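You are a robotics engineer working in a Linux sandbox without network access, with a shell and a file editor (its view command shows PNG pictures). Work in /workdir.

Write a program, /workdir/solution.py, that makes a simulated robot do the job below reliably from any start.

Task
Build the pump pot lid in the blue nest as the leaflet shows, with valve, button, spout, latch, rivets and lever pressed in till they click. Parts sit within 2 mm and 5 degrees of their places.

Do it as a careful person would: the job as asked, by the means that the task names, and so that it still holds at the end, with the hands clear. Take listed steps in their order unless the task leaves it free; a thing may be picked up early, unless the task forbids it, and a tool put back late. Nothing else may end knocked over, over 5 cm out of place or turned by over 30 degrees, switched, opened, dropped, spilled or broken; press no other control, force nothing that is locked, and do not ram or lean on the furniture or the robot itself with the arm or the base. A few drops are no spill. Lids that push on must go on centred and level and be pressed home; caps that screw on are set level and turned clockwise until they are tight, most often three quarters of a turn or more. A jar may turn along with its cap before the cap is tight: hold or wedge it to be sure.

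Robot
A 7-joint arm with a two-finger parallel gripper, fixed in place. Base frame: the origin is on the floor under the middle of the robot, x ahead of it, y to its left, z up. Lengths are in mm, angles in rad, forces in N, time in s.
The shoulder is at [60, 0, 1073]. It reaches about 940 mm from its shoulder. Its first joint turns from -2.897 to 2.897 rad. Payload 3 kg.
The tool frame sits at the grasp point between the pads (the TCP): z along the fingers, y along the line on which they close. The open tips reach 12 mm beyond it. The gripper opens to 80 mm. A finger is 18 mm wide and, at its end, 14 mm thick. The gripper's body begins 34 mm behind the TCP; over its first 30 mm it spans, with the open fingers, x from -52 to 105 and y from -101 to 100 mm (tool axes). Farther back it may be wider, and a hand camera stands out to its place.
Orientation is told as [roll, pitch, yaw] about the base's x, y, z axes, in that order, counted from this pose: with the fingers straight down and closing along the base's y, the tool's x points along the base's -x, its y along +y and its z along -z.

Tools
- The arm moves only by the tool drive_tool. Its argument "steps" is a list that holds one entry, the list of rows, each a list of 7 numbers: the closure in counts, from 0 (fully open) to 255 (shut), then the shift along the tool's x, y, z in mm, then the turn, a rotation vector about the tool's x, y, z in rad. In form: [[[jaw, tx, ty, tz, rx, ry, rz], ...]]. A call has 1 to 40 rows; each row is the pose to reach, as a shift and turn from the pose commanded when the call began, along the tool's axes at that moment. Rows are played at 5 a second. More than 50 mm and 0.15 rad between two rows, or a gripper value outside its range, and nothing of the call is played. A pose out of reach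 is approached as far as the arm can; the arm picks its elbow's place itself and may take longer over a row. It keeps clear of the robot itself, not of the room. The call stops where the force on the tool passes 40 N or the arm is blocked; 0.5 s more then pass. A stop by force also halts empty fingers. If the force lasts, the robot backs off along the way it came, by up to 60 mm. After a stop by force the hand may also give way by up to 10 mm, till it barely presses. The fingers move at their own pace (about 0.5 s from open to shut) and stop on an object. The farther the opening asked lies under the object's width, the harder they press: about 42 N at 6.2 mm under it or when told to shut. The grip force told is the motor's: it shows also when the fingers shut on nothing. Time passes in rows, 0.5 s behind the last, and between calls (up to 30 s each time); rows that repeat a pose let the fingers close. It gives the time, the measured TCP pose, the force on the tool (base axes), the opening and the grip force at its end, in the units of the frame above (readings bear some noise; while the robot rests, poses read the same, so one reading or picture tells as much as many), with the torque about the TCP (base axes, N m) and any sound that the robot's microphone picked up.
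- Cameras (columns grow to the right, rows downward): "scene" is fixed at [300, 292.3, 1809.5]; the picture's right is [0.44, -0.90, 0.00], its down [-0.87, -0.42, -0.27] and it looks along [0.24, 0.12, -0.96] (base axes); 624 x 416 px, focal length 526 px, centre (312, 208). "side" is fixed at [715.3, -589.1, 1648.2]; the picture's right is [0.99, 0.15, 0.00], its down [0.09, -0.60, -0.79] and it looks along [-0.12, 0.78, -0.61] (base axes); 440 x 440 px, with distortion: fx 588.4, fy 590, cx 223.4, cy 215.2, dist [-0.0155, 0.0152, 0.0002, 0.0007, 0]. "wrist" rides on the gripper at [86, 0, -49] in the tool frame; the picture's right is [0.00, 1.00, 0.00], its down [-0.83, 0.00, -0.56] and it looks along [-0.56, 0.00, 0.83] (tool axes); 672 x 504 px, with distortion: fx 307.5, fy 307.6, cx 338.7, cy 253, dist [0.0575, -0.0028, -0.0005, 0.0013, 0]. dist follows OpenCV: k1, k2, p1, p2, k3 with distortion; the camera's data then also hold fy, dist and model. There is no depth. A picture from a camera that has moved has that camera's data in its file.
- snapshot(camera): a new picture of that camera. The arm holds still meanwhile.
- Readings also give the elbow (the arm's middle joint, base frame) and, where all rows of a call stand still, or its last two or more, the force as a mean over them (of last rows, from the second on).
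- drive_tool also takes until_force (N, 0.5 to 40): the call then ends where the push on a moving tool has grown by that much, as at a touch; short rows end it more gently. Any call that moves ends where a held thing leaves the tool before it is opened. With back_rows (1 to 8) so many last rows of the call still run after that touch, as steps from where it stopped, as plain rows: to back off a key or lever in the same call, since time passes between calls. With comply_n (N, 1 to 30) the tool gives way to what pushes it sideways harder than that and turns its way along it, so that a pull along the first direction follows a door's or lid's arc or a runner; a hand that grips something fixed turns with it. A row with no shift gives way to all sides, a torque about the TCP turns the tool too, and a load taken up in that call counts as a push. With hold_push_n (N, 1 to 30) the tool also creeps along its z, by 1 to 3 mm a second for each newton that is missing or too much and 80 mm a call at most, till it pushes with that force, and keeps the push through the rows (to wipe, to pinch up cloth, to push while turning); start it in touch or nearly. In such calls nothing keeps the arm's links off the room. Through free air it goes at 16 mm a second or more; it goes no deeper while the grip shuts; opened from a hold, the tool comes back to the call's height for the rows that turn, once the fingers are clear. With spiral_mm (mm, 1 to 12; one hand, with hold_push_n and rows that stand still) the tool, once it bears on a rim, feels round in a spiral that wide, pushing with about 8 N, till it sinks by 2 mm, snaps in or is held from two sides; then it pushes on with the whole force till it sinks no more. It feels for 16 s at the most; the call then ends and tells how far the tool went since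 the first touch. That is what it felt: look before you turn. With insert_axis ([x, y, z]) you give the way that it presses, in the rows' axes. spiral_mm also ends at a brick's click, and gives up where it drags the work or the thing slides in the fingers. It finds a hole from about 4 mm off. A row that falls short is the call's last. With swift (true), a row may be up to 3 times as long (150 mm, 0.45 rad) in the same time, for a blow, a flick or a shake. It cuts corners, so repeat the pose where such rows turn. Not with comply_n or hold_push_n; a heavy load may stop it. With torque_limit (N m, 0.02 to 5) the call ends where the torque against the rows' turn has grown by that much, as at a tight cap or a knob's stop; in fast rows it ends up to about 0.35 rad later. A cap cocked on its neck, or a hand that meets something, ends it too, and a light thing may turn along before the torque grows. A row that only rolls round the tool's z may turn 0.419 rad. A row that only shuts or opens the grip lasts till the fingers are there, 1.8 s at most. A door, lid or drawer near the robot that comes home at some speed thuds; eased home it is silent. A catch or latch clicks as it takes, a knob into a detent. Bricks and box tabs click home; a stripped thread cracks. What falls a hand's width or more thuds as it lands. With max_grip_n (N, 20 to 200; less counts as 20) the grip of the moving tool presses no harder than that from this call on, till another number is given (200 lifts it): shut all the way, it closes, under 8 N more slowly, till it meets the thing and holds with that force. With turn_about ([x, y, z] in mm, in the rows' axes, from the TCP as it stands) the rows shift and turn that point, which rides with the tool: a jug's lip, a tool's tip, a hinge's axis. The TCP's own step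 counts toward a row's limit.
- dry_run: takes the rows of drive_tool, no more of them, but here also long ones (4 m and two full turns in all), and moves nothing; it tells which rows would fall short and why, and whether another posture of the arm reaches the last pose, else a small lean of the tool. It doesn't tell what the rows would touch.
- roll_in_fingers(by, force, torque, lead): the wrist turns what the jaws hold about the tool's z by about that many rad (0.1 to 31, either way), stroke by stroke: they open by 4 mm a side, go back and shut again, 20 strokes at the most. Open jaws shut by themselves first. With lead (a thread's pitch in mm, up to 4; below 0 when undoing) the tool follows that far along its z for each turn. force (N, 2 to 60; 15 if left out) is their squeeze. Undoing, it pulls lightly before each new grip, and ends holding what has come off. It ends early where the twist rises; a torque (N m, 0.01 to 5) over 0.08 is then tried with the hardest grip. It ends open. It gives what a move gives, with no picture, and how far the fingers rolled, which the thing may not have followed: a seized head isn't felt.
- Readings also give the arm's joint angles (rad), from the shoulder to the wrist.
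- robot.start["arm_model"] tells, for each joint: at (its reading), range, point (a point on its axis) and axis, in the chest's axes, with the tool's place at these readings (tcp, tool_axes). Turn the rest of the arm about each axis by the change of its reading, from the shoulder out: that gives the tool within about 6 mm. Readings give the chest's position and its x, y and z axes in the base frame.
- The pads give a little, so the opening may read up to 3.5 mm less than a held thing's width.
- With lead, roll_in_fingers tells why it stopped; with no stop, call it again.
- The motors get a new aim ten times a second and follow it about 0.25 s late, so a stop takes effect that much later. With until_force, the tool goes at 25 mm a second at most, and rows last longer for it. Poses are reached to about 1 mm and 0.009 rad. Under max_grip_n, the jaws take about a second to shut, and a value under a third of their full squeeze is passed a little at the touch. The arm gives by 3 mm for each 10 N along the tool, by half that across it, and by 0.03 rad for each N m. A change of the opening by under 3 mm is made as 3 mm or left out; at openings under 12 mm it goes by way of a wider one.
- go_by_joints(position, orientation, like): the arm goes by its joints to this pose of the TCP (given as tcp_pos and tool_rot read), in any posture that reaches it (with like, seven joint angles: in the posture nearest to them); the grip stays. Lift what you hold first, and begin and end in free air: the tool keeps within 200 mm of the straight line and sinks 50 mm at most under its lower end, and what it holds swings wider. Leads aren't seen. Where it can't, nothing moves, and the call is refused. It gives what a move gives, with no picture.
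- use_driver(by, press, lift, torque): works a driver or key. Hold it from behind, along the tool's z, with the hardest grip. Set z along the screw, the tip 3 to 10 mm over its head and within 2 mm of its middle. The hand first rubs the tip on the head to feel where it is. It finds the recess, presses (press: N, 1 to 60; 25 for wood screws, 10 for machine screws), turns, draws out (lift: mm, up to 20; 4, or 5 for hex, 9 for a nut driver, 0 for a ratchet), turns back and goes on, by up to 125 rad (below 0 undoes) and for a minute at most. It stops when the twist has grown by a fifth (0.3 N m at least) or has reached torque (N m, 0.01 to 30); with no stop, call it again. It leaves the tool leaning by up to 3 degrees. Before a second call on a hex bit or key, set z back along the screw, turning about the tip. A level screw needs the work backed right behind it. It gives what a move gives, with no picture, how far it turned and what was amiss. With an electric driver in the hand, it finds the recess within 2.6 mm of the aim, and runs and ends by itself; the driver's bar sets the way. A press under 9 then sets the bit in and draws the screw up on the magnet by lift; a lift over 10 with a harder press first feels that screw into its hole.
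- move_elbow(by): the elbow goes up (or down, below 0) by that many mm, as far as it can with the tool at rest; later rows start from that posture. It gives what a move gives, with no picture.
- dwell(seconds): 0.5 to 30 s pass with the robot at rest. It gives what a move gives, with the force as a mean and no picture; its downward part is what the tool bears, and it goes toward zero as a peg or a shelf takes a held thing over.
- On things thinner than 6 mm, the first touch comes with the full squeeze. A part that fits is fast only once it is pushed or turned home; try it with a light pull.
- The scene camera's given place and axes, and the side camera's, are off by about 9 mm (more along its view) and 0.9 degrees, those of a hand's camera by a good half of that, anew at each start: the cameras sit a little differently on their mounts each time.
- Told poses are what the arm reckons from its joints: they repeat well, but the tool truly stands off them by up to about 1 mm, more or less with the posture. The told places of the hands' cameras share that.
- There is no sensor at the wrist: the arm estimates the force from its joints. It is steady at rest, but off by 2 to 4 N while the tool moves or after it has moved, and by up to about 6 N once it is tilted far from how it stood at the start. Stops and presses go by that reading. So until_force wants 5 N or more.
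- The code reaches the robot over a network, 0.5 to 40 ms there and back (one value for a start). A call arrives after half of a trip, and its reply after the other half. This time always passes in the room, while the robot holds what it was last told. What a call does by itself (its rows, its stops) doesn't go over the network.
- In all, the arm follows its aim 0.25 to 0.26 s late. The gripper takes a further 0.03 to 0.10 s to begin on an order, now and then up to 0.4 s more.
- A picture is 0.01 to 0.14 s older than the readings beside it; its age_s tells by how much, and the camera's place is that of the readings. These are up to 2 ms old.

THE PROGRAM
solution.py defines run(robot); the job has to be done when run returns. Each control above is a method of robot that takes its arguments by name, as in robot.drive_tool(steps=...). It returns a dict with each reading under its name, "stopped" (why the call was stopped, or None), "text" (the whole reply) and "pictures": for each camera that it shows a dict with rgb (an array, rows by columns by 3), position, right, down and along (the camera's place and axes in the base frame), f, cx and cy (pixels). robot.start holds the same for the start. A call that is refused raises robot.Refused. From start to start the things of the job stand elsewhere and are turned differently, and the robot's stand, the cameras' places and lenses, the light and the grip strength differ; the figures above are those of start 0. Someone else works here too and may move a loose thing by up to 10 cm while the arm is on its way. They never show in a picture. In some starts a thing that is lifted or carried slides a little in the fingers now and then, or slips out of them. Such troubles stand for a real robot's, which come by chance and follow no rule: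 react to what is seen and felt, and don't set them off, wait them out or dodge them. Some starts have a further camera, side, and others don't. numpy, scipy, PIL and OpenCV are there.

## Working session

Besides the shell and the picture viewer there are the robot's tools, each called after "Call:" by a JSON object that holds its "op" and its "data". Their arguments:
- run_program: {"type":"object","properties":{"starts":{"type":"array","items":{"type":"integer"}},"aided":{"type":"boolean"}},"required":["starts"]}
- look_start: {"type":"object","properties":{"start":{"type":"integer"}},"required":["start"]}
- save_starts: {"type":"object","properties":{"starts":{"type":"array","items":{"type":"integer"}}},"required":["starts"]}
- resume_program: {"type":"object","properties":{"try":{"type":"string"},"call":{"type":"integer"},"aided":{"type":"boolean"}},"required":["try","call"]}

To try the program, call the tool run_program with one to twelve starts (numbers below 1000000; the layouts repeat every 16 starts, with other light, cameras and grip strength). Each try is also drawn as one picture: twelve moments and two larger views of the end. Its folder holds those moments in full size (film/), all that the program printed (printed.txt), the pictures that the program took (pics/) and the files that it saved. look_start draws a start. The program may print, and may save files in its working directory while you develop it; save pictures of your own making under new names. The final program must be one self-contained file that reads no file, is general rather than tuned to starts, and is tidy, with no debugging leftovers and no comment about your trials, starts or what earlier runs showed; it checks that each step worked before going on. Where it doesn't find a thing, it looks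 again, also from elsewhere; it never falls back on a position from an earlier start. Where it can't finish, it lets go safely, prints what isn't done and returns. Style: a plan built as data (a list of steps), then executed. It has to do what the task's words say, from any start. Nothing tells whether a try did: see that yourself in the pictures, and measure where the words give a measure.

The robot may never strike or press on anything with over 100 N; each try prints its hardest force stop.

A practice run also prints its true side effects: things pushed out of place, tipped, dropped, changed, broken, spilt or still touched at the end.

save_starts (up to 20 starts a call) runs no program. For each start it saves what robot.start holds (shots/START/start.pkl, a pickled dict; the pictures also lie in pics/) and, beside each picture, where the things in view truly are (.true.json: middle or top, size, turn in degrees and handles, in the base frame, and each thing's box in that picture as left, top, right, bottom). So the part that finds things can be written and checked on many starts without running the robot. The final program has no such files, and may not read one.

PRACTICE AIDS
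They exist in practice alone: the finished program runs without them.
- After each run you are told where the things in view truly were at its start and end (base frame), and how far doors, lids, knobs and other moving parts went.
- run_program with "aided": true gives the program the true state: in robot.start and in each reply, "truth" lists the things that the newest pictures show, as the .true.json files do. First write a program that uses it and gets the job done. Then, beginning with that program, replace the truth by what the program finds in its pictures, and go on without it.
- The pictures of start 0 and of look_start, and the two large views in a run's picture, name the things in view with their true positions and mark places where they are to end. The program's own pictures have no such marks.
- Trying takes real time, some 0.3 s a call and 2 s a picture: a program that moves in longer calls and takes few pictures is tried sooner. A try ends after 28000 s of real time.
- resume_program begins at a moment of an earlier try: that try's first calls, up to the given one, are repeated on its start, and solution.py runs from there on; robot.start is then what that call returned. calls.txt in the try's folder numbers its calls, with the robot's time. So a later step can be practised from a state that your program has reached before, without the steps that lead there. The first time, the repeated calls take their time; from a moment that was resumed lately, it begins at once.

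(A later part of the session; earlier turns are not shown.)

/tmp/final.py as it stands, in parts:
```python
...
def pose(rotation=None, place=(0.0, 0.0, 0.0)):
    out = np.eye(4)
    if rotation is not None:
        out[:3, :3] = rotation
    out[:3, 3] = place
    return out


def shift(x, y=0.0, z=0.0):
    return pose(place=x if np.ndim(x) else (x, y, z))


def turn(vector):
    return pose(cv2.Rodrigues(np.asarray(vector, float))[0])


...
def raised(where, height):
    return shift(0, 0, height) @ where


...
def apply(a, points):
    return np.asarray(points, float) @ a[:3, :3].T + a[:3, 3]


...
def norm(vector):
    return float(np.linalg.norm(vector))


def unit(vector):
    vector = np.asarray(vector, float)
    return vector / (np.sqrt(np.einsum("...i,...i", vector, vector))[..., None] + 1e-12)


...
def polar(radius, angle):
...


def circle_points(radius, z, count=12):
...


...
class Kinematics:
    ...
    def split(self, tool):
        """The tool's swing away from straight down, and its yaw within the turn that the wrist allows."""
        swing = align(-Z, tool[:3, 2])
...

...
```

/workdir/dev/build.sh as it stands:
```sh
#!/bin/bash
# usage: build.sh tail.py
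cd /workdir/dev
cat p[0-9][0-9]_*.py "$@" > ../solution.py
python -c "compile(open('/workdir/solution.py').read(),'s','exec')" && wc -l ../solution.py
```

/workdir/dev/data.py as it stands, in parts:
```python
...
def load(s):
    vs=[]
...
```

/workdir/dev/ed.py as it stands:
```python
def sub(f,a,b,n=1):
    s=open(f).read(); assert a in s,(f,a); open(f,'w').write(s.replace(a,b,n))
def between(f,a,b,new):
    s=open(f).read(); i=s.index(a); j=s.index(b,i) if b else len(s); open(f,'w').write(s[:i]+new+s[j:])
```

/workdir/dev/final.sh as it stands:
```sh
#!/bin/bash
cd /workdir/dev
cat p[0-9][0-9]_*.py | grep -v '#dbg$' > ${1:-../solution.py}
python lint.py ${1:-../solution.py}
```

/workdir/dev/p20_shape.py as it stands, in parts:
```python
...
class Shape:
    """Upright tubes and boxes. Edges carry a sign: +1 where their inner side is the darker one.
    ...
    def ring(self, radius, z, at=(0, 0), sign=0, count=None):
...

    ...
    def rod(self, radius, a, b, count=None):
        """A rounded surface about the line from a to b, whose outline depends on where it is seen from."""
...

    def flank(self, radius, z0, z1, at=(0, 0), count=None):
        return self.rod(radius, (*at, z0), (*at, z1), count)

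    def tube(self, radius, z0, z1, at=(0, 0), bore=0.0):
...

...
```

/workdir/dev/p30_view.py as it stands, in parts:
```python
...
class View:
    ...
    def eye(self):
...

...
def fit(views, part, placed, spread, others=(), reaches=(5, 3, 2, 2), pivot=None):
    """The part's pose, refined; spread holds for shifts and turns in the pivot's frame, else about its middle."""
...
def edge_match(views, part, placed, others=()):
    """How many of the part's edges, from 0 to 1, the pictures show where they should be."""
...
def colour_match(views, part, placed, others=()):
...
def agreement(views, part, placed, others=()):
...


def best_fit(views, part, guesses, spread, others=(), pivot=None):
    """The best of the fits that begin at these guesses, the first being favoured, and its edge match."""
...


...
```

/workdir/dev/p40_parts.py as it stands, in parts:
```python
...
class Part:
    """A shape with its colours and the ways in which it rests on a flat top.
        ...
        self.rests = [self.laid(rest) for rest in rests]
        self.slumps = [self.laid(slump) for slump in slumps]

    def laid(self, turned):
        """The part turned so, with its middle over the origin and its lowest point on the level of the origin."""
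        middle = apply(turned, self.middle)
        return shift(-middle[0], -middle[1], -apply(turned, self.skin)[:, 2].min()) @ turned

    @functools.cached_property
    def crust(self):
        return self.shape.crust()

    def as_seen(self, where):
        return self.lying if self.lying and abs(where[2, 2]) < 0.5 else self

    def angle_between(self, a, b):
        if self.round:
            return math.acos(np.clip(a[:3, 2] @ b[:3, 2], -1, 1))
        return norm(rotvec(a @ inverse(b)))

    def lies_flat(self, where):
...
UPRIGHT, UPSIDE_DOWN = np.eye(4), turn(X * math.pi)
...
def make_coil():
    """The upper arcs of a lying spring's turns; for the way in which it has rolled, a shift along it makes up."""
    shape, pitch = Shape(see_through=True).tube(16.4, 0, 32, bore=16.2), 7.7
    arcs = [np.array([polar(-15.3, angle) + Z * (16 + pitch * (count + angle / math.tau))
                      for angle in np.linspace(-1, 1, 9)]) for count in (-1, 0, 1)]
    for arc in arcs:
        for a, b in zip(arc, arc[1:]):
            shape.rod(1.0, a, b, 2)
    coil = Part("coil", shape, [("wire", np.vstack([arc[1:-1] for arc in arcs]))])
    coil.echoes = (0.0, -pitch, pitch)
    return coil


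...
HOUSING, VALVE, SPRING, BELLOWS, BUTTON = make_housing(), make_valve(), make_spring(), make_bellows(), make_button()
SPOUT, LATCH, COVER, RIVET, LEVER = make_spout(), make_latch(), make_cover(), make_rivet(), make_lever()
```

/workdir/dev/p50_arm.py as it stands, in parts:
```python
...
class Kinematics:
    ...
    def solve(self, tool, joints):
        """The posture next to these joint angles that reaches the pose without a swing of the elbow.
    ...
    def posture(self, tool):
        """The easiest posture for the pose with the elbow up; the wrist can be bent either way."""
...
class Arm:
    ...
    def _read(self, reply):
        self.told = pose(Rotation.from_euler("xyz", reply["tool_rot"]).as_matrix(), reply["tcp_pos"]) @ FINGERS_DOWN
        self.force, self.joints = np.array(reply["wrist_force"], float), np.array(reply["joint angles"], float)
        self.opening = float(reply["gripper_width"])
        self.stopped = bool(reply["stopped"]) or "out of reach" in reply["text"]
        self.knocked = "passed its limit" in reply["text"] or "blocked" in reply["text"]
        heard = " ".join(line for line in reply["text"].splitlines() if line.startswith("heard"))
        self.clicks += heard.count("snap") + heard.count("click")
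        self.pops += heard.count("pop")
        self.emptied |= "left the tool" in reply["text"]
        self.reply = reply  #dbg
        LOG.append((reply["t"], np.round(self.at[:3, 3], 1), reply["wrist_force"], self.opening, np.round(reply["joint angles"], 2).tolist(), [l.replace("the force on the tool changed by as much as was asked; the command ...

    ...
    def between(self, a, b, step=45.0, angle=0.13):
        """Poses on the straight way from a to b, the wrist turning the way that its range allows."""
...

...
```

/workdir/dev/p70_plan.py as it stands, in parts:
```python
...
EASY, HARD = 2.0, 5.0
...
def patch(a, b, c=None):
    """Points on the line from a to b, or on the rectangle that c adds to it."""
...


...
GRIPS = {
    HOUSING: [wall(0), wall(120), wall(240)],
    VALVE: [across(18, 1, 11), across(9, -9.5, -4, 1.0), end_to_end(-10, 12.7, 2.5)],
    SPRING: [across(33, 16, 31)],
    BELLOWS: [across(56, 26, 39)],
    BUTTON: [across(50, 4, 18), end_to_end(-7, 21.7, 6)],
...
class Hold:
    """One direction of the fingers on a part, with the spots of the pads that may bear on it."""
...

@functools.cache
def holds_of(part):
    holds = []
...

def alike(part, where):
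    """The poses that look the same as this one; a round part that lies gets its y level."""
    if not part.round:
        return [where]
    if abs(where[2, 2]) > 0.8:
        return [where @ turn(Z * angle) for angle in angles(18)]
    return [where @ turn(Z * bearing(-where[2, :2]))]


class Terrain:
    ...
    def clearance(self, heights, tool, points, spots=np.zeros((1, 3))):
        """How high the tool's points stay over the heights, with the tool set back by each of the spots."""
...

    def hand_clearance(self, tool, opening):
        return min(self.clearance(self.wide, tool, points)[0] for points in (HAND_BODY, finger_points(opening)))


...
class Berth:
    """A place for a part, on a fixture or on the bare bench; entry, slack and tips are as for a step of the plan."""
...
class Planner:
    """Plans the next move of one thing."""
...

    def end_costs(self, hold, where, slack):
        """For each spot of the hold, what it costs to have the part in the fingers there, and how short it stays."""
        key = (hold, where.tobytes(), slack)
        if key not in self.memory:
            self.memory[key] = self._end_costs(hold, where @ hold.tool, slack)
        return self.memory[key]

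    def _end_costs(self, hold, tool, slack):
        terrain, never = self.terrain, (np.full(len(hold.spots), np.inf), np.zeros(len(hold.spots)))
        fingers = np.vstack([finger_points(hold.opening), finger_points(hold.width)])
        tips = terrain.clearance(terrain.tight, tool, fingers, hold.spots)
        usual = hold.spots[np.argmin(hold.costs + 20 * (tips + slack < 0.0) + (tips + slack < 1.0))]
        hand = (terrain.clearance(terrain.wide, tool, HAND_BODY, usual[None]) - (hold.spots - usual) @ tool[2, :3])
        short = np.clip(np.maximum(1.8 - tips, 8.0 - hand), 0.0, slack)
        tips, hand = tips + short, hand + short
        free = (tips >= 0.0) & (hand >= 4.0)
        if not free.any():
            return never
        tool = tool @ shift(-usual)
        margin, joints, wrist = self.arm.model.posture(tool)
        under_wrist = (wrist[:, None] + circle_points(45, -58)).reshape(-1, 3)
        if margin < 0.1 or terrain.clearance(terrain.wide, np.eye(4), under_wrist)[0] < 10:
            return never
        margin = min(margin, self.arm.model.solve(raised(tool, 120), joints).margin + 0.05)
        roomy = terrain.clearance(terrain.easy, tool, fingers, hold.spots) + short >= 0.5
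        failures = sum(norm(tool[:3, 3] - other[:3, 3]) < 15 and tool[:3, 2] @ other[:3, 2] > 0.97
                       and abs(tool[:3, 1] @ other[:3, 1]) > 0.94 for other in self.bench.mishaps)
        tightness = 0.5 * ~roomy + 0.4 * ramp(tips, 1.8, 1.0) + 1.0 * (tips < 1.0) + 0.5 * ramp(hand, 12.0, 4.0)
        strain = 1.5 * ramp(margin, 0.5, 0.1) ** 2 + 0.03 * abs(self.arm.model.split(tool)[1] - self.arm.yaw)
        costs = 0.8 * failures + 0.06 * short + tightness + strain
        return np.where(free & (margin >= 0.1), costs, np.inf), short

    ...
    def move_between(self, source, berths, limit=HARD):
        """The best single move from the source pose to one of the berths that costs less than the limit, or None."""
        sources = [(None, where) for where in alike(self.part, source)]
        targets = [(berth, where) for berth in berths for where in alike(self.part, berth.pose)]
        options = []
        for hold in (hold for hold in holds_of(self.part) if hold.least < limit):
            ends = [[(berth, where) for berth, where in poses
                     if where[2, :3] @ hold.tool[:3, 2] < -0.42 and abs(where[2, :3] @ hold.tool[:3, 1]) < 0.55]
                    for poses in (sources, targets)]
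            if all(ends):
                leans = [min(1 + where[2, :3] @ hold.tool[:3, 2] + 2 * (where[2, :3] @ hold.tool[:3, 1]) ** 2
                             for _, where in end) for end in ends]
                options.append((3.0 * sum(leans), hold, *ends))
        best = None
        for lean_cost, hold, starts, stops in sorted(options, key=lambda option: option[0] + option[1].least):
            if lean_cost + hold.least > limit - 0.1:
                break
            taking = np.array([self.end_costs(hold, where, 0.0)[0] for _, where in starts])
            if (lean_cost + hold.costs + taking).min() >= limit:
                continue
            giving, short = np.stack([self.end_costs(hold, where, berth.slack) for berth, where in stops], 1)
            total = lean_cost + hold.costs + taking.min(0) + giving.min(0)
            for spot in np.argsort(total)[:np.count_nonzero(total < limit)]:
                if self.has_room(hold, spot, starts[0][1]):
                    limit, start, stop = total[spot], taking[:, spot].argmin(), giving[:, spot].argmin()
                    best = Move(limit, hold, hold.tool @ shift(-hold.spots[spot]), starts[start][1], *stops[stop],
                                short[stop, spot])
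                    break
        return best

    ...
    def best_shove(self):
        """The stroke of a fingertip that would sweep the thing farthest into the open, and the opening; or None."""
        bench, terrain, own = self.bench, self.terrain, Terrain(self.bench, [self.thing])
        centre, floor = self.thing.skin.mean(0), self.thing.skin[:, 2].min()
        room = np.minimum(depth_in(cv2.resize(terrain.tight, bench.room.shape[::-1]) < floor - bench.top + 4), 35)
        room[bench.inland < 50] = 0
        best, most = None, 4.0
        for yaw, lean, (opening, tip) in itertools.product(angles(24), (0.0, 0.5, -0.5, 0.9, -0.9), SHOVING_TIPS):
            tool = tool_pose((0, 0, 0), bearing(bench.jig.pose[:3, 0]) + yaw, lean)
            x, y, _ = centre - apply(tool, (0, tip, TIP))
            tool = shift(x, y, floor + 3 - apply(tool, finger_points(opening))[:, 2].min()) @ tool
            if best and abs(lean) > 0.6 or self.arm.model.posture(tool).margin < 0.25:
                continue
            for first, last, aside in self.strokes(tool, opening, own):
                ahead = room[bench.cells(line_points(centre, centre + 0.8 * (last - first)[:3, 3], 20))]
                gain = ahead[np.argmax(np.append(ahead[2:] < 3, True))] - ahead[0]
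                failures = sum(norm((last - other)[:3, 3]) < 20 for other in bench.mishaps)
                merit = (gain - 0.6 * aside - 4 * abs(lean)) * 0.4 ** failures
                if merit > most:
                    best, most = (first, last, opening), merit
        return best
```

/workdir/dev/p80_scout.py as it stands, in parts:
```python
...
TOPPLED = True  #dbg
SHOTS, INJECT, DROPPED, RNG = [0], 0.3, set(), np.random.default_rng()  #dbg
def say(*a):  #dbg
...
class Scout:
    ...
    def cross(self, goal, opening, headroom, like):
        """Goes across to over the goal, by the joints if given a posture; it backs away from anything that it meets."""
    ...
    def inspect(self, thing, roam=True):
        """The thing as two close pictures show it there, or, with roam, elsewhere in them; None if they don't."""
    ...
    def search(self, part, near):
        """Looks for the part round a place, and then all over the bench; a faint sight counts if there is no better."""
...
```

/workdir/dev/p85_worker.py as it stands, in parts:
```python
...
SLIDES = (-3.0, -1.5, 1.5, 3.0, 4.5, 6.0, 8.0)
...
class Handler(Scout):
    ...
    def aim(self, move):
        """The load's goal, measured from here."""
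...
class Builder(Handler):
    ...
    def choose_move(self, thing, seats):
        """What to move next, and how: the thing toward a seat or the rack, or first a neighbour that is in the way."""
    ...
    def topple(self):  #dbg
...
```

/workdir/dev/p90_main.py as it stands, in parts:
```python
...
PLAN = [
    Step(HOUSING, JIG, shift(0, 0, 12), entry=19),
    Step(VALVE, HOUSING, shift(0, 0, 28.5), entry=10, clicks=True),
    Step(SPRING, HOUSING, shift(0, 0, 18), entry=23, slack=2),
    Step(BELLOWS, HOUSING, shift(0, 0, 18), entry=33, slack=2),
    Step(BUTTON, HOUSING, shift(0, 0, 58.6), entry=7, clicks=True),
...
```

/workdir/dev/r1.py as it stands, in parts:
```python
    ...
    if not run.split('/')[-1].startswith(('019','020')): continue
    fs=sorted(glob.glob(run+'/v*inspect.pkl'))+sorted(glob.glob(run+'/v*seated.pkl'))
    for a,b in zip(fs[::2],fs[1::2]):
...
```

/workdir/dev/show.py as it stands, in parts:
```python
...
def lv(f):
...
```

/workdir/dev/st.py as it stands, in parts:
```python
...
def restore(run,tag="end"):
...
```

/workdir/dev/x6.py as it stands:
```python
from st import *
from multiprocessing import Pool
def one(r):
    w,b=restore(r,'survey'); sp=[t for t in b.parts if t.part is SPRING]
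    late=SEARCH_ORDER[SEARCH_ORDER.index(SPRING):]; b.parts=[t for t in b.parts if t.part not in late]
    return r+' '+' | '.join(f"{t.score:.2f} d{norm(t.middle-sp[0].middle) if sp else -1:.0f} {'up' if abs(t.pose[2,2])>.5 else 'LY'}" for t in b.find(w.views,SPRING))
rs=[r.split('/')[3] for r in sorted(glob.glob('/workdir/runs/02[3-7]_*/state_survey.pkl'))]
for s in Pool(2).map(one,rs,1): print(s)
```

```bash
cd /workdir/dev; export OMP_NUM_THREADS=1; cat > y1.py <<'E'
from st import *
from multiprocessing import Pool
def model(kind):
    s = Shape(see_through=True).tube(16.4, 1.4, 30.6, bore=14.2).tube(15.5, 0, 32, bore=15.1)
    if kind=='old': return SPRING
    if kind=='top': s.ring(16.5, 31, sign=-1).ring(14.1, 31, sign=1)
    if kind=='top+bo': s.ring(16.5, 31, sign=-1).ring(14.1, 31, sign=1).ring(16.5,1,sign=-1)
    if kind=='top+bi': s.ring(16.5, 31, sign=-1).ring(14.1, 31, sign=1).ring(14.1,1,sign=1)
    if kind=='out': s.ring(16.5, 30.5, sign=-1).ring(16.5,1.5,sign=-1).ring(14.1,1.5,sign=1)
    if kind=='nosign': s.ring(16.5, 31).ring(14.1, 31).ring(16.5,1).ring(14.1,1)
    if kind=='out0': s.ring(16.5, 30.5).ring(16.5,1.5).ring(14.1,1.5)
    if kind.startswith('rod'):
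        s=Shape(see_through=True).tube(15.9, 3.5, 28, bore=14.7).tube(16.4, 0, 32, bore=16.2)
        for z in (30.3,1.7):
            P=circle_points(15.3/math.cos(math.pi/40),z,40)
            for a,b in zip(P,np.roll(P,-1,0)): s.rod(1.2 if kind=='rod' else 1.45,a,b,1)
    return Part("spring", s, SPRING.paint,[UPRIGHT], round_=True)
K=['old','top','top+bo','top+bi','out','out0','nosign','rod','rod2']; M={k:model(k) for k in K}
def one(r):
    out=[]; fs=sorted(glob.glob(r+'/v*inspect.pkl')+glob.glob(r+'/v*hover.pkl')); sp=[]
    for f in fs:
        o=pickle.load(open(f,'rb'))
        if o['items'] and o['items'][0][0]=='spring' and abs(o['items'][0][1][2,2])>.9: sp.append(lv(f))
    if len(sp)<3 or 'hover' not in sp[2].name: return None
    w=sp[0].items[0][1]
    for k in K:
        p=M[k]; q=fit(sp[:2],p,shift(1,-1,0)@w,(5,5,.4,.01,.01,.2),(),(4,3,2)); h=fit(sp[2:3],p,q,(0.3, 0.3, 0.2, 0.003, 0.003, 0.01),(),(3,2))
        out.append((agreement(sp[:2],p,q),edge_match(sp[2:3],p,h),norm((q-w)[:2,3]),(q-w)[2,3]))
    return out
R=np.array([x for x in Pool(2).map(one,sorted(glob.glob('/workdir/runs/02[3-8]_*')),1) if x]); print(len(R))
for i,k in enumerate(K): print(f'{k:8}','inspect',np.percentile(R[:,i,0],[0,10,50]).round(2),'hover',np.percentile(R[:,i,1],[0,10,50]).round(2),'shift',np.percentile(R[:,i,2],[50,100]).round(2),'dz',R[:,i,3].mean().round(2))
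E
time python y1.py; grep -h -A1 "move spring.*HOUSING" ../runs/02[3-7]*/say.txt | grep hover | awk '{print $3}' | sort | tr '\n' ' '; echo; grep -h -A6 "move spring.*HOUSING" ../runs/02[3-7]*/say.txt | grep " load" | awk '{print $3}' | sort | tr '\n' ' '; echo;  grep -h "SEATED spring" ../runs/02[3-8]*/say.txt | awk '{print $4}' | sort | tr '\n' ' '
```

```text
34
old      inspect [0.5  0.52 0.58] hover [0.41 0.44 0.59] shift [0.14 0.42] dz -0.08
top      inspect [0.51 0.55 0.61] hover [0.49 0.54 0.64] shift [0.28 0.66] dz -0.16
top+bo   inspect [0.51 0.55 0.61] hover [0.41 0.49 0.62] shift [0.27 0.64] dz -0.25
top+bi   inspect [0.5  0.53 0.57] hover [0.39 0.48 0.63] shift [0.16 0.37] dz -0.01
out      inspect [0.49 0.54 0.6 ] hover [0.39 0.44 0.74] shift [0.19 0.45] dz -0.1
out0     inspect [0.53 0.57 0.62] hover [0.41 0.44 0.75] shift [0.17 0.45] dz -0.14
nosign   inspect [0.52 0.54 0.59] hover [0.44 0.47 0.63] shift [0.14 0.57] dz -0.09
rod      inspect [0.56 0.56 0.61] hover [0.42 0.51 0.66] shift [0.15 0.39] dz 0.07
rod2     inspect [0.4  0.47 0.53] hover [0.42 0.46 0.58] shift [0.41 1.07] dz -0.03
0.48 0.51 0.52 0.52 0.54 0.54 0.54 0.55 0.57 0.58 0.59 0.59 0.59 0.59 0.60 0.60 0.61 0.62 0.62 0.63 0.63 0.63 0.64 0.64 0.64 0.65 0.67 0.67 0.68 0.69 0.73 
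0.50 0.58 0.58 0.58 0.58 0.60 0.60 0.61 0.61 0.61 0.61 0.61 0.61 0.61 0.62 0.62 0.62 0.62 0.62 0.62 0.63 0.63 0.63 0.63 0.64 0.64 0.64 0.65 0.66 0.68 0.69 0.71 
0.49 0.52 0.56 0.57 0.57 0.57 0.57 0.57 0.58 0.58 0.58 0.59 0.59 0.59 0.59 0.60 0.60 0.60 0.61 0.61 0.61 0.62 0.63 0.63 0.64 0.64 0.64 0.64 0.65 0.65 0.65 0.65 0.65 0.68 
real	0m19.501s
user	0m11.472s
sys	0m15.642s
```

```bash
cd /workdir/dev; export OMP_NUM_THREADS=1; cat > y2.py <<'E'
from st import *
from multiprocessing import Pool
def model(r,zt,zb,R,thick):
    s=Shape(see_through=True).tube(16.4, 0, 32, bore=16.2)
    if thick: s.tube(15.9, 3.5, 28, bore=14.7)
    for z in (zt,zb):
        if z is None: continue
        P=circle_points(R/math.cos(math.pi/40),z,40)
        for a,b in zip(P,np.roll(P,-1,0)): s.rod(r,a,b,1)
    return Part("spring", s, SPRING.paint,[UPRIGHT], round_=True)
K=[(r,zt,zb,R,1) for r in (0.95,1.1) for zt,zb in ((30.3,1.7),(30.3,None),(30.9,1.1),(29.7,2.3)) for R in (15.1,15.4)]; M={k:model(*k) for k in K}
def one(r):
    out=[]; fs=sorted(glob.glob(r+'/v*inspect.pkl')+glob.glob(r+'/v*hover.pkl')); sp=[]
    for f in fs:
        o=pickle.load(open(f,'rb'))
        if o['items'] and o['items'][0][0]=='spring' and abs(o['items'][0][1][2,2])>.9: sp.append(lv(f))
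    if len(sp)<3 or 'hover' not in sp[2].name: return None
    w=sp[0].items[0][1]
    for k in K:
        p=M[k]; q=fit(sp[:2],p,shift(1,-1,0)@w,(5,5,.4,.01,.01,.2),(),(4,3,2)); h=fit(sp[2:3],p,q,(0.3, 0.3, 0.2, 0.003, 0.003, 0.01),(),(3,2))
        out.append((agreement(sp[:2],p,q),edge_match(sp[2:3],p,h),norm((q-w)[:2,3]),(q-w)[2,3],edge_match(sp[:1],p,q),edge_match(sp[1:2],p,q),colour_match(sp[:2],p,q)))
    return out
R=np.array([x for x in Pool(2).map(one,sorted(glob.glob('/workdir/runs/02[3-8]_*')),1) if x]); print(len(R))
for i,k in enumerate(K): print(k,'inspect',np.percentile(R[:,i,0],[0,10,50]).round(2),'hover',np.percentile(R[:,i,1],[0,10,50]).round(2),'shift',np.percentile(R[:,i,2],[50,100]).round(2),R[:,i,3:].mean(0).round(2))
E
time python y2.py
```

```text
34
(0.95, 30.3, 1.7, 15.1, 1) inspect [0.45 0.67 0.73] hover [0.57 0.64 0.74] shift [0.31 0.53] [0.45 0.7  0.79 0.97]
(0.95, 30.3, 1.7, 15.4, 1) inspect [0.45 0.68 0.73] hover [0.57 0.63 0.74] shift [0.31 0.64] [0.21 0.75 0.74 0.97]
(0.95, 30.3, None, 15.1, 1) inspect [0.39 0.63 0.74] hover [0.52 0.61 0.73] shift [0.31 1.46] [0.24 0.76 0.76 0.96]
(0.95, 30.3, None, 15.4, 1) inspect [0.36 0.66 0.73] hover [0.56 0.62 0.73] shift [0.27 1.44] [0.04 0.79 0.73 0.96]
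(0.95, 30.9, 1.1, 15.1, 1) inspect [0.64 0.66 0.72] hover [0.5  0.6  0.71] shift [0.14 0.29] [0.23 0.7  0.79 0.97]
(0.95, 30.9, 1.1, 15.4, 1) inspect [0.63 0.65 0.7 ] hover [0.53 0.6  0.68] shift [0.21 0.49] [0.07 0.73 0.73 0.97]
(0.95, 29.7, 2.3, 15.1, 1) inspect [0.48 0.63 0.7 ] hover [0.53 0.57 0.68] shift [0.45 0.73] [0.38 0.7  0.73 0.96]
(0.95, 29.7, 2.3, 15.4, 1) inspect [0.5  0.67 0.7 ] hover [0.56 0.6  0.69] shift [0.4  0.69] [0.18 0.77 0.69 0.97]
(1.1, 30.3, 1.7, 15.1, 1) inspect [0.6  0.62 0.65] hover [0.46 0.57 0.71] shift [0.14 0.24] [0.27 0.6  0.76 0.97]
(1.1, 30.3, 1.7, 15.4, 1) inspect [0.45 0.61 0.65] hover [0.46 0.57 0.68] shift [0.2 0.6] [0.15 0.64 0.71 0.97]
(1.1, 30.3, None, 15.1, 1) inspect [0.38 0.61 0.69] hover [0.51 0.59 0.7 ] shift [0.26 1.37] [0.09 0.68 0.72 0.96]
(1.1, 30.3, None, 15.4, 1) inspect [0.37 0.59 0.66] hover [0.49 0.55 0.69] shift [0.26 1.66] [-0.03  0.66  0.71  0.95]
(1.1, 30.9, 1.1, 15.1, 1) inspect [0.57 0.6  0.64] hover [0.51 0.52 0.67] shift [0.15 0.76] [0.06 0.6  0.73 0.96]
(1.1, 30.9, 1.1, 15.4, 1) inspect [0.49 0.58 0.62] hover [0.44 0.53 0.61] shift [0.15 0.49] [-0.01  0.62  0.67  0.97]
(1.1, 29.7, 2.3, 15.1, 1) inspect [0.47 0.61 0.66] hover [0.47 0.56 0.68] shift [0.32 0.55] [0.34 0.62 0.73 0.97]
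(1.1, 29.7, 2.3, 15.4, 1) inspect [0.44 0.63 0.66] hover [0.49 0.54 0.68] shift [0.28 0.78] [0.19 0.66 0.7  0.97]
real	0m13.321s
user	0m20.495s
sys	0m2.953s
```

```bash
cd /workdir/dev; export OMP_NUM_THREADS=1; cat > e.py <<'E'
from ed import *
f='p20_shape.py'
sub(f,'''    def flank(self''','''    def wire(self, radius, points):
        for a, b in zip(points, points[1:]):
            self.rod(radius, a, b, 1)
        return self

    def flank(self''')
f='p40_parts.py'
sub(f,'np.linspace(-1, 1, 9)]','np.linspace(-1, 1, 17)]')
sub(f,'''        for a, b in zip(arc, arc[1:]):
            shape.rod(1.0, a, b, 2)
''','''        shape.wire(1.0, arc)
''')
sub(f,'arc[1:-1] for arc','arc[2:-2] for arc')
sub(f,'''.tube(16.4, 1.4, 30.6, bore=14.2).tube(15.5, 0, 32, bore=15.1)
    shape.ring(16.5, 31, sign=-1).ring(14.1, 31, sign=1).ring(16.5, 1, sign=-1).ring(14.1, 1, sign=1)
''','''.tube(16.4, 0, 32, bore=16.2).tube(15.9, 3.5, 28, bore=14.7)
    for z in (1.2, 30.8):
        shape.wire(0.95, [polar(15.25, angle) + Z * z for angle in np.linspace(0, math.tau, 49)])
''')
E
python e.py; ./build.sh; python x5.py | head -8; cat > y3.py <<'E'
from st import *
from multiprocessing import Pool
def one(r):
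    L=[];S=[]
    for f in sorted(glob.glob(r+'/v*aim.pkl')+glob.glob(r+'/v*seated.pkl')):
        o=pickle.load(open(f,'rb'))
        if o['items'] and o['items'][0][0]=='spring' and abs(o['items'][0][1][2,2])>.9 and len(o['items'])>1: (L if 'aim' in f else S).append(lv(f))
    if not L or len(S)<2: return None
    v=L[-1]; w=v.items[0][1]
    a,sa=best_fit([v],SPRING,[shift(0,0,-k)@w for k in (0,*SLIDES)],(0.4, 0.3, 0.4, 0.03, 0.02, 0.01),pivot=v.tool)
    w2=S[0].items[0][1]; c,sc=best_fit(S[:2],SPRING,[raised(w2,h) for h in (0,2.5,5,8)],(1,1,1,.02,.02,.03),[(HOUSING.shape,S[0].items[1][1])])
    return [sa,*(apply(a,SPRING.middle)-apply(w,SPRING.middle)),sc,*(apply(c,SPRING.middle)-apply(w2,SPRING.middle))]
R=np.array([x for x in Pool(2).map(one,sorted(glob.glob('/workdir/runs/02[3-8]_*')),1) if x]); print(len(R)); print(np.percentile(R,[0,10,50,90,100],axis=0).round(2))
E
python y3.py; python x6.py
```

```text
2495 ../solution.py
0.64 e0.71 c0.90 [-0.3  1.7 -0.4] z-0.00

0.78 e0.81 c0.96 [ 0.8 -0.7 -1. ] z-0.00
0.41 e0.41 c1.00 [ 528.8 -178.1   -1.1] z0.00

0.79 e0.83 c0.95 [ 0.5  1.1 -0.9] z-0.00
0.42 e0.42 c1.00 [ 534.5 -176.6   -1. ] z-0.00

34
[[ 0.58 -0.45 -0.52 -1.68  0.64 -0.43 -0.34 -0.37]
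 [ 0.61 -0.23 -0.23 -0.39  0.67 -0.26 -0.24  0.04]
 [ 0.67  0.01  0.08 -0.03  0.71  0.04 -0.06  0.38]
 [ 0.7   0.19  0.24  0.23  0.75  0.29  0.17  0.65]
 [ 0.77  0.42  1.22  1.47  0.77  0.34  0.44  0.8 ]]
023_start43 0.73 d0 up
023_start46 0.71 d0 up
023_start48 0.79 d0 up
023_start50 0.78 d0 up
023_start51 0.74 d1 up | 0.46 d468 LY
023_start58 0.77 d0 up
024_start32 0.80 d0 up
024_start35 0.81 d0 up
024_start39 0.77 d0 up
024_start47 0.80 d0 up | 0.44 d151 LY
024_start48 0.80 d0 up
024_start50 0.76 d0 up
025_start32 0.80 d0 up
025_start38 0.78 d0 up | 0.44 d579 LY
025_start41 0.66 d0 up
025_start42 0.74 d0 up
025_start49 0.72 d0 up
025_start50 0.80 d0 up
026_start52 0.75 d0 up | 0.48 d584 LY | 0.45 d389 LY
026_start53 0.72 d1 up
026_start56 0.74 d1 up
026_start59 0.72 d0 up
026_start60 0.81 d1 up
026_start61 0.69 d1 up | 0.50 d391 LY
027_start54 0.78 d0 up
027_start55 0.78 d0 up
027_start57 0.75 d0 up
027_start62 0.75 d0 up
027_start63 0.84 d0 up
027_start64 0.74 d1 up
```

```bash
cd /workdir/dev; export OMP_NUM_THREADS=1; cat > y4.py <<'E'
import re,glob,collections,numpy as np,sys
D=collections.defaultdict(list)
for f in sorted(glob.glob(f'/workdir/runs/{sys.argv[1]}_*/say.txt')):
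    L=open(f).read().splitlines(); part=None; tag=f.split('/')[3]
    for i,l in enumerate(L):
        w=l.split()
        if not w: continue
        if w[0]=='inspect':
            e=re.search(r'err \[(.*)\]',l); 
            if e and e[1].strip() and np.linalg.norm([float(x) for x in e[1].split()])<4: D['inspect',w[1]].append((max(float(x) for x in re.findall(r'\((\d\.\d+),',l)),tag,w[2]))
        if w[0]=='move': part=w[1]
        if w[0]=='hover' and 'TROUBLE the '+part+" isn't" not in L[i+1]: D['hover',part].append((float(w[2]),tag,w[1]))
        if w[0]=='load': D['load',part].append((float(w[2]),tag,w[1]))
        if w[0]=='SEATED': D['seated',w[1]].append((float(w[3]),tag,w[2]))
for k in sorted(D):
    v=sorted(D[k]); print(*k,len(v),'med %.2f p10 %.2f'%(v[len(v)//2][0],v[len(v)//10][0]),' '.join(f'{a:.2f}@{t[1:3]}s{t[9:]}v{n}' for a,t,n in v[:3]))
E
python y4.py '02[4-8]'
```

```text
hover bellows 33 med 0.87 p10 0.84 0.80@26s53v71 0.83@24s39v86 0.84@24s35v79
hover button 41 med 0.67 p10 0.64 0.60@25s41v89 0.61@26s53v78 0.63@24s50v129
hover cover 45 med 0.75 p10 0.69 0.68@25s41v115 0.68@25s41v123 0.68@28s64v148
hover housing 35 med 0.84 p10 0.77 0.71@28s64v80 0.75@25s41v65 0.76@27s55v96
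hover latch 110 med 0.79 p10 0.67 0.51@27s57v101 0.53@25s50v25 0.59@27s62v154
hover lever 27 med 0.79 p10 0.63 0.56@28s55v199 0.58@28s55v207 0.63@28s55v204
hover rivet 295 med 0.82 p10 0.76 0.37@27s62v244 0.61@26s53v117 0.67@28s55v31
hover spout 115 med 0.72 p10 0.60 0.40@25s32v125 0.41@25s32v109 0.49@26s53v15
hover spring 46 med 0.61 p10 0.45 0.40@28s55v85 0.42@28s62v72 0.43@28s57v66
hover valve 44 med 0.79 p10 0.68 0.42@26s59v63 0.54@27s64v96 0.65@26s53v59
inspect bellows 39 med 0.83 p10 0.80 0.78@27s55v115 0.79@25s38v85 0.80@26s53v69
inspect button 47 med 0.80 p10 0.69 0.58@28s64v115 0.59@27s64v124 0.68@26s53v76
inspect cover 52 med 0.78 p10 0.71 0.66@27s64v163 0.66@28s64v134 0.67@28s64v146
inspect housing 35 med 0.74 p10 0.62 0.56@27s55v94 0.58@26s53v51 0.60@28s55v87
inspect latch 155 med 0.82 p10 0.73 0.62@28s54v134 0.63@24s50v19 0.65@27s62v152
inspect lever 30 med 0.76 p10 0.65 0.57@28s55v205 0.59@28s55v197 0.59@28s55v202
inspect rivet 422 med 0.82 p10 0.69 0.57@26s53v109 0.57@26s53v115 0.62@26s53v102
inspect spout 156 med 0.72 p10 0.64 0.53@27s62v28 0.55@28s57v118 0.58@26s53v89
inspect spring 51 med 0.61 p10 0.52 0.25@27s54v127 0.48@26s52v74 0.49@27s57v75
inspect valve 53 med 0.75 p10 0.58 0.43@27s55v103 0.48@27s55v117 0.51@27s63v106
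load bellows 32 med 0.75 p10 0.64 0.63@28s55v116 0.63@28s63v116 0.64@24s47v89
load button 34 med 0.61 p10 0.55 0.24@25s50v116 0.53@27s64v128 0.54@26s53v79
load cover 39 med 0.64 p10 0.57 0.49@25s41v108 0.56@25s41v116 0.57@25s41v124
load housing 31 med 0.74 p10 0.68 0.55@28s54v87 0.61@28s64v81 0.67@25s41v66
load latch 125 med 0.87 p10 0.72 0.55@24s50v26 0.63@25s50v26 0.65@28s63v27
load lever 27 med 0.61 p10 0.49 0.41@28s55v208 0.48@25s41v157 0.49@28s55v201
load rivet 272 med 0.75 p10 0.63 0.13@24s39v33 0.33@24s50v32 0.46@28s63v71
load spout 124 med 0.71 p10 0.52 0.39@25s32v126 0.41@25s32v119 0.42@25s32v118
load spring 48 med 0.63 p10 0.58 0.50@24s39v81 0.54@28s55v110 0.58@25s32v76
load valve 37 med 0.75 p10 0.61 0.42@26s59v64 0.53@27s63v112 0.60@27s62v117
seated bellows 28 med 0.82 p10 0.79 0.77@26s53v74 0.79@24s35v81 0.79@24s39v88
seated button 28 med 0.78 p10 0.70 0.68@24s39v94 0.68@26s53v80 0.70@24s32v97
seated cover 52 med 0.74 p10 0.69 0.62@24s48v124 0.68@25s41v133 0.68@26s53v100
seated housing 30 med 0.83 p10 0.73 0.68@26s53v55 0.70@27s55v98 0.70@28s55v93
seated latch 27 med 0.81 p10 0.76 0.64@28s64v125 0.69@24s32v107 0.76@24s47v106
seated lever 21 med 0.77 p10 0.74 0.71@24s35v144 0.71@26s53v127 0.74@26s60v127
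seated rivet 65 med 0.74 p10 0.62 0.56@28s55v177 0.58@28s55v190 0.59@24s39v119
seated spout 27 med 0.75 p10 0.64 0.63@28s55v141 0.64@25s32v105 0.64@26s53v94
seated spring 28 med 0.60 p10 0.57 0.49@26s59v79 0.52@25s41v79 0.57@24s47v84
seated valve 29 med 0.83 p10 0.76 0.75@24s39v76 0.76@26s53v61 0.76@27s64v106
```

```bash
cd /workdir/dev; export OMP_NUM_THREADS=1; cat > e.py <<'E'
from ed import *
f='p70_plan.py'
between(f,'@functools.cache\ndef holds_of','def alike','''def holds_for(grips):
    holds = []
    for closing, *details in grips:
        first = X if abs(closing[0]) < 1e-6 and closing[2] else unit(np.cross(closing, np.cross(closing, Z + 1e-6 * X)))
        for angle in np.radians(np.arange(0, 360, 5)):
            holds += [Hold(side * closing, apply(turn(closing * angle), first), *details) for side in (-1, 1)]
    return holds


@functools.cache
def holds_of(part):
    return holds_for(GRIPS[part])


def clutches(part, where):
    """Grips of last resort, level across the part in any direction; it may turn between the fingers."""
    for closing in circle_points(1, 0, 24)[:12] @ where[:3, :3]:
        along = (part.skin - part.middle) @ closing
        centre = part.middle + closing * (along.min() + along.max()) / 2
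        yield closing, np.ptp(along), patch(centre - 2 * where[2, :3], centre + 2 * where[2, :3]), HARD + 2


''')
sub(f,'''        first = X if abs(closing[0]) < 1e-6 and closing[2] else unit(np.cross(closing, np.cross(closing, Z + 1e-6 * X)))
''','''        first = unit(np.cross(closing, Y if abs(closing[2]) > 0.9 else np.cross(closing, Z)))
''')
sub(f,'''    def end_costs(self''','''    @functools.cached_property
    def last_resorts(self):
        return holds_for(clutches(self.part, alike(self.part, self.thing.pose)[0])) if self.part.peg else []

    def end_costs(self''')
sub(f,'''        options = []
        for hold in (hold for hold in holds_of(self.part) if hold.least < limit):
''','''        holds, options = holds_of(self.part), []
        if limit > HARD + 2 and all(berth.base is None for berth in berths):
            holds = holds + self.last_resorts
        for hold in (hold for hold in holds if hold.least < limit):
''')
sub(f,'''        under_wrist = (wrist[:, None] + circle_points(45, -58)).reshape(-1, 3)
        if margin < 0.1 or terrain.clearance(terrain.wide, np.eye(4), under_wrist)[0] < 10:
''','''        if margin < 0.1 or terrain.wrist_clearance(wrist) < 10:
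''')
sub(f,'''    def hand_clearance(''','''    def wrist_clearance(self, wrist):
        return self.clearance(self.wide, np.eye(4), (wrist[:, None] + circle_points(45, -58)).reshape(-1, 3))[0]

    def hand_clearance(''')
sub(f,'''                if merit > most:
                    best, most = (first, last, opening), merit
''','''                if merit > most and all(map(self.is_handy, (first, last))):
                    best, most = (first, last, opening), merit
''')
sub(f,'''        margin, joints, wrist = self.arm.model.posture(tool)
        if margin < 0.1 or terrain.wrist_clearance(wrist) < 10:
            return never
        margin = min(margin, self.arm.model.solve(raised(tool, 120), joints).margin + 0.05)
''','''        margin = self.margin(tool)
        if margin < 0.1:
            return never
''')
sub(f,'np.where(free & (margin >= 0.1), costs, np.inf)','np.where(free, costs, np.inf)')
sub(f,'all(map(self.is_handy, (first, last)))','min(self.margin(first), self.margin(last)) > 0.15')
sub(f,'''    def wrist_clearance(self, wrist):
        return self.clearance(self.wide, np.eye(4), (wrist[:, None] + circle_points(45, -58)).reshape(-1, 3))[0]

''','')
sub(f,'''    def end_costs(self''','''    def margin(self, tool):
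        """How easily the arm comes down to this pose (rad); 0 if its wrist would meet something there."""
        margin, joints, wrist = self.arm.model.posture(tool)
        under_wrist = (wrist[:, None] + circle_points(45, -58)).reshape(-1, 3)
        if margin < 0.1 or self.terrain.clearance(self.terrain.wide, np.eye(4), under_wrist)[0] < 10:
            return 0.0
        return min(margin, self.arm.model.solve(raised(tool, 120), joints).margin + 0.05)

    def end_costs(self''')
sub('p50_arm.py','''"out of reach" in reply["text"]''','''"out of reach" in reply["text"] or "leant" in reply["text"]''')
E
python e.py; ./build.sh; cat > y5.py <<'E'
from st import *
def desc(m): return m and (round(float(m.cost),2),round(float(m.hold.width),1),[int(round(math.degrees(math.acos(min(1,-(x@m.tool)[2,2])))*np.sign((x@m.tool)[2,0]))) for x in (m.source,m.target)],round(float(m.short),1),m.berth.base and m.berth.base.part.name,round(float(m.target[2,2]),2))
if __name__=='__main__':
    for p,g in GRIPS.items():
        for c,*_ in g:
            first = unit(np.cross(c, Y if abs(c[2]) > 0.9 else np.cross(c, Z))); assert abs(first@c)<1e-6 and abs(norm(first)-1)<1e-6
    for run,part in (('028_start54',LATCH),('027_start55',VALVE)):
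        w,b=restore(run); th=next(t for t in b.parts if t.part is part); h=next(t for t in b.fixtures if t.part is HOUSING)
        st=next(s for s in PLAN if s.part is part); seat=Berth(h.pose@st.seat,h,st.entry,st.slack,st.tips); t=time.time()
        r=w.choose_move(th,[seat]); print(run,r and (r[0].part.name,desc(r[1])),time.time()-t); t=time.time()
        s=Planner(b,w.arm,th).best_shove(); print('shove',s and ((s[1]-s[0])[:3,3].round(),s[2],s[0][2,2]),time.time()-t)
E
python y5.py
```

```text
2519 ../solution.py
028_start54 ('latch', (7.49, 42.2, [-15, -15], 0.1, None, 0.0)) 10.519316673278809
shove None 8.647421598434448
027_start55 None 18.324514627456665
shove None 12.09860634803772
```

```bash
cd /workdir/dev; export OMP_NUM_THREADS=1; sed -i '/TOPPLED/d' p80_scout.py p90_main.py; python - <<'E'
from ed import *
between('p85_worker.py','    def topple(self):','    def settle_lid','')
E
sed -i 's/= \[0\], 0.3, set()/= [0], 0.4, set()/' p80_scout.py; ./final.sh /tmp/final.py; ./build.sh
```

```text
2444 lines
2511 ../solution.py
```

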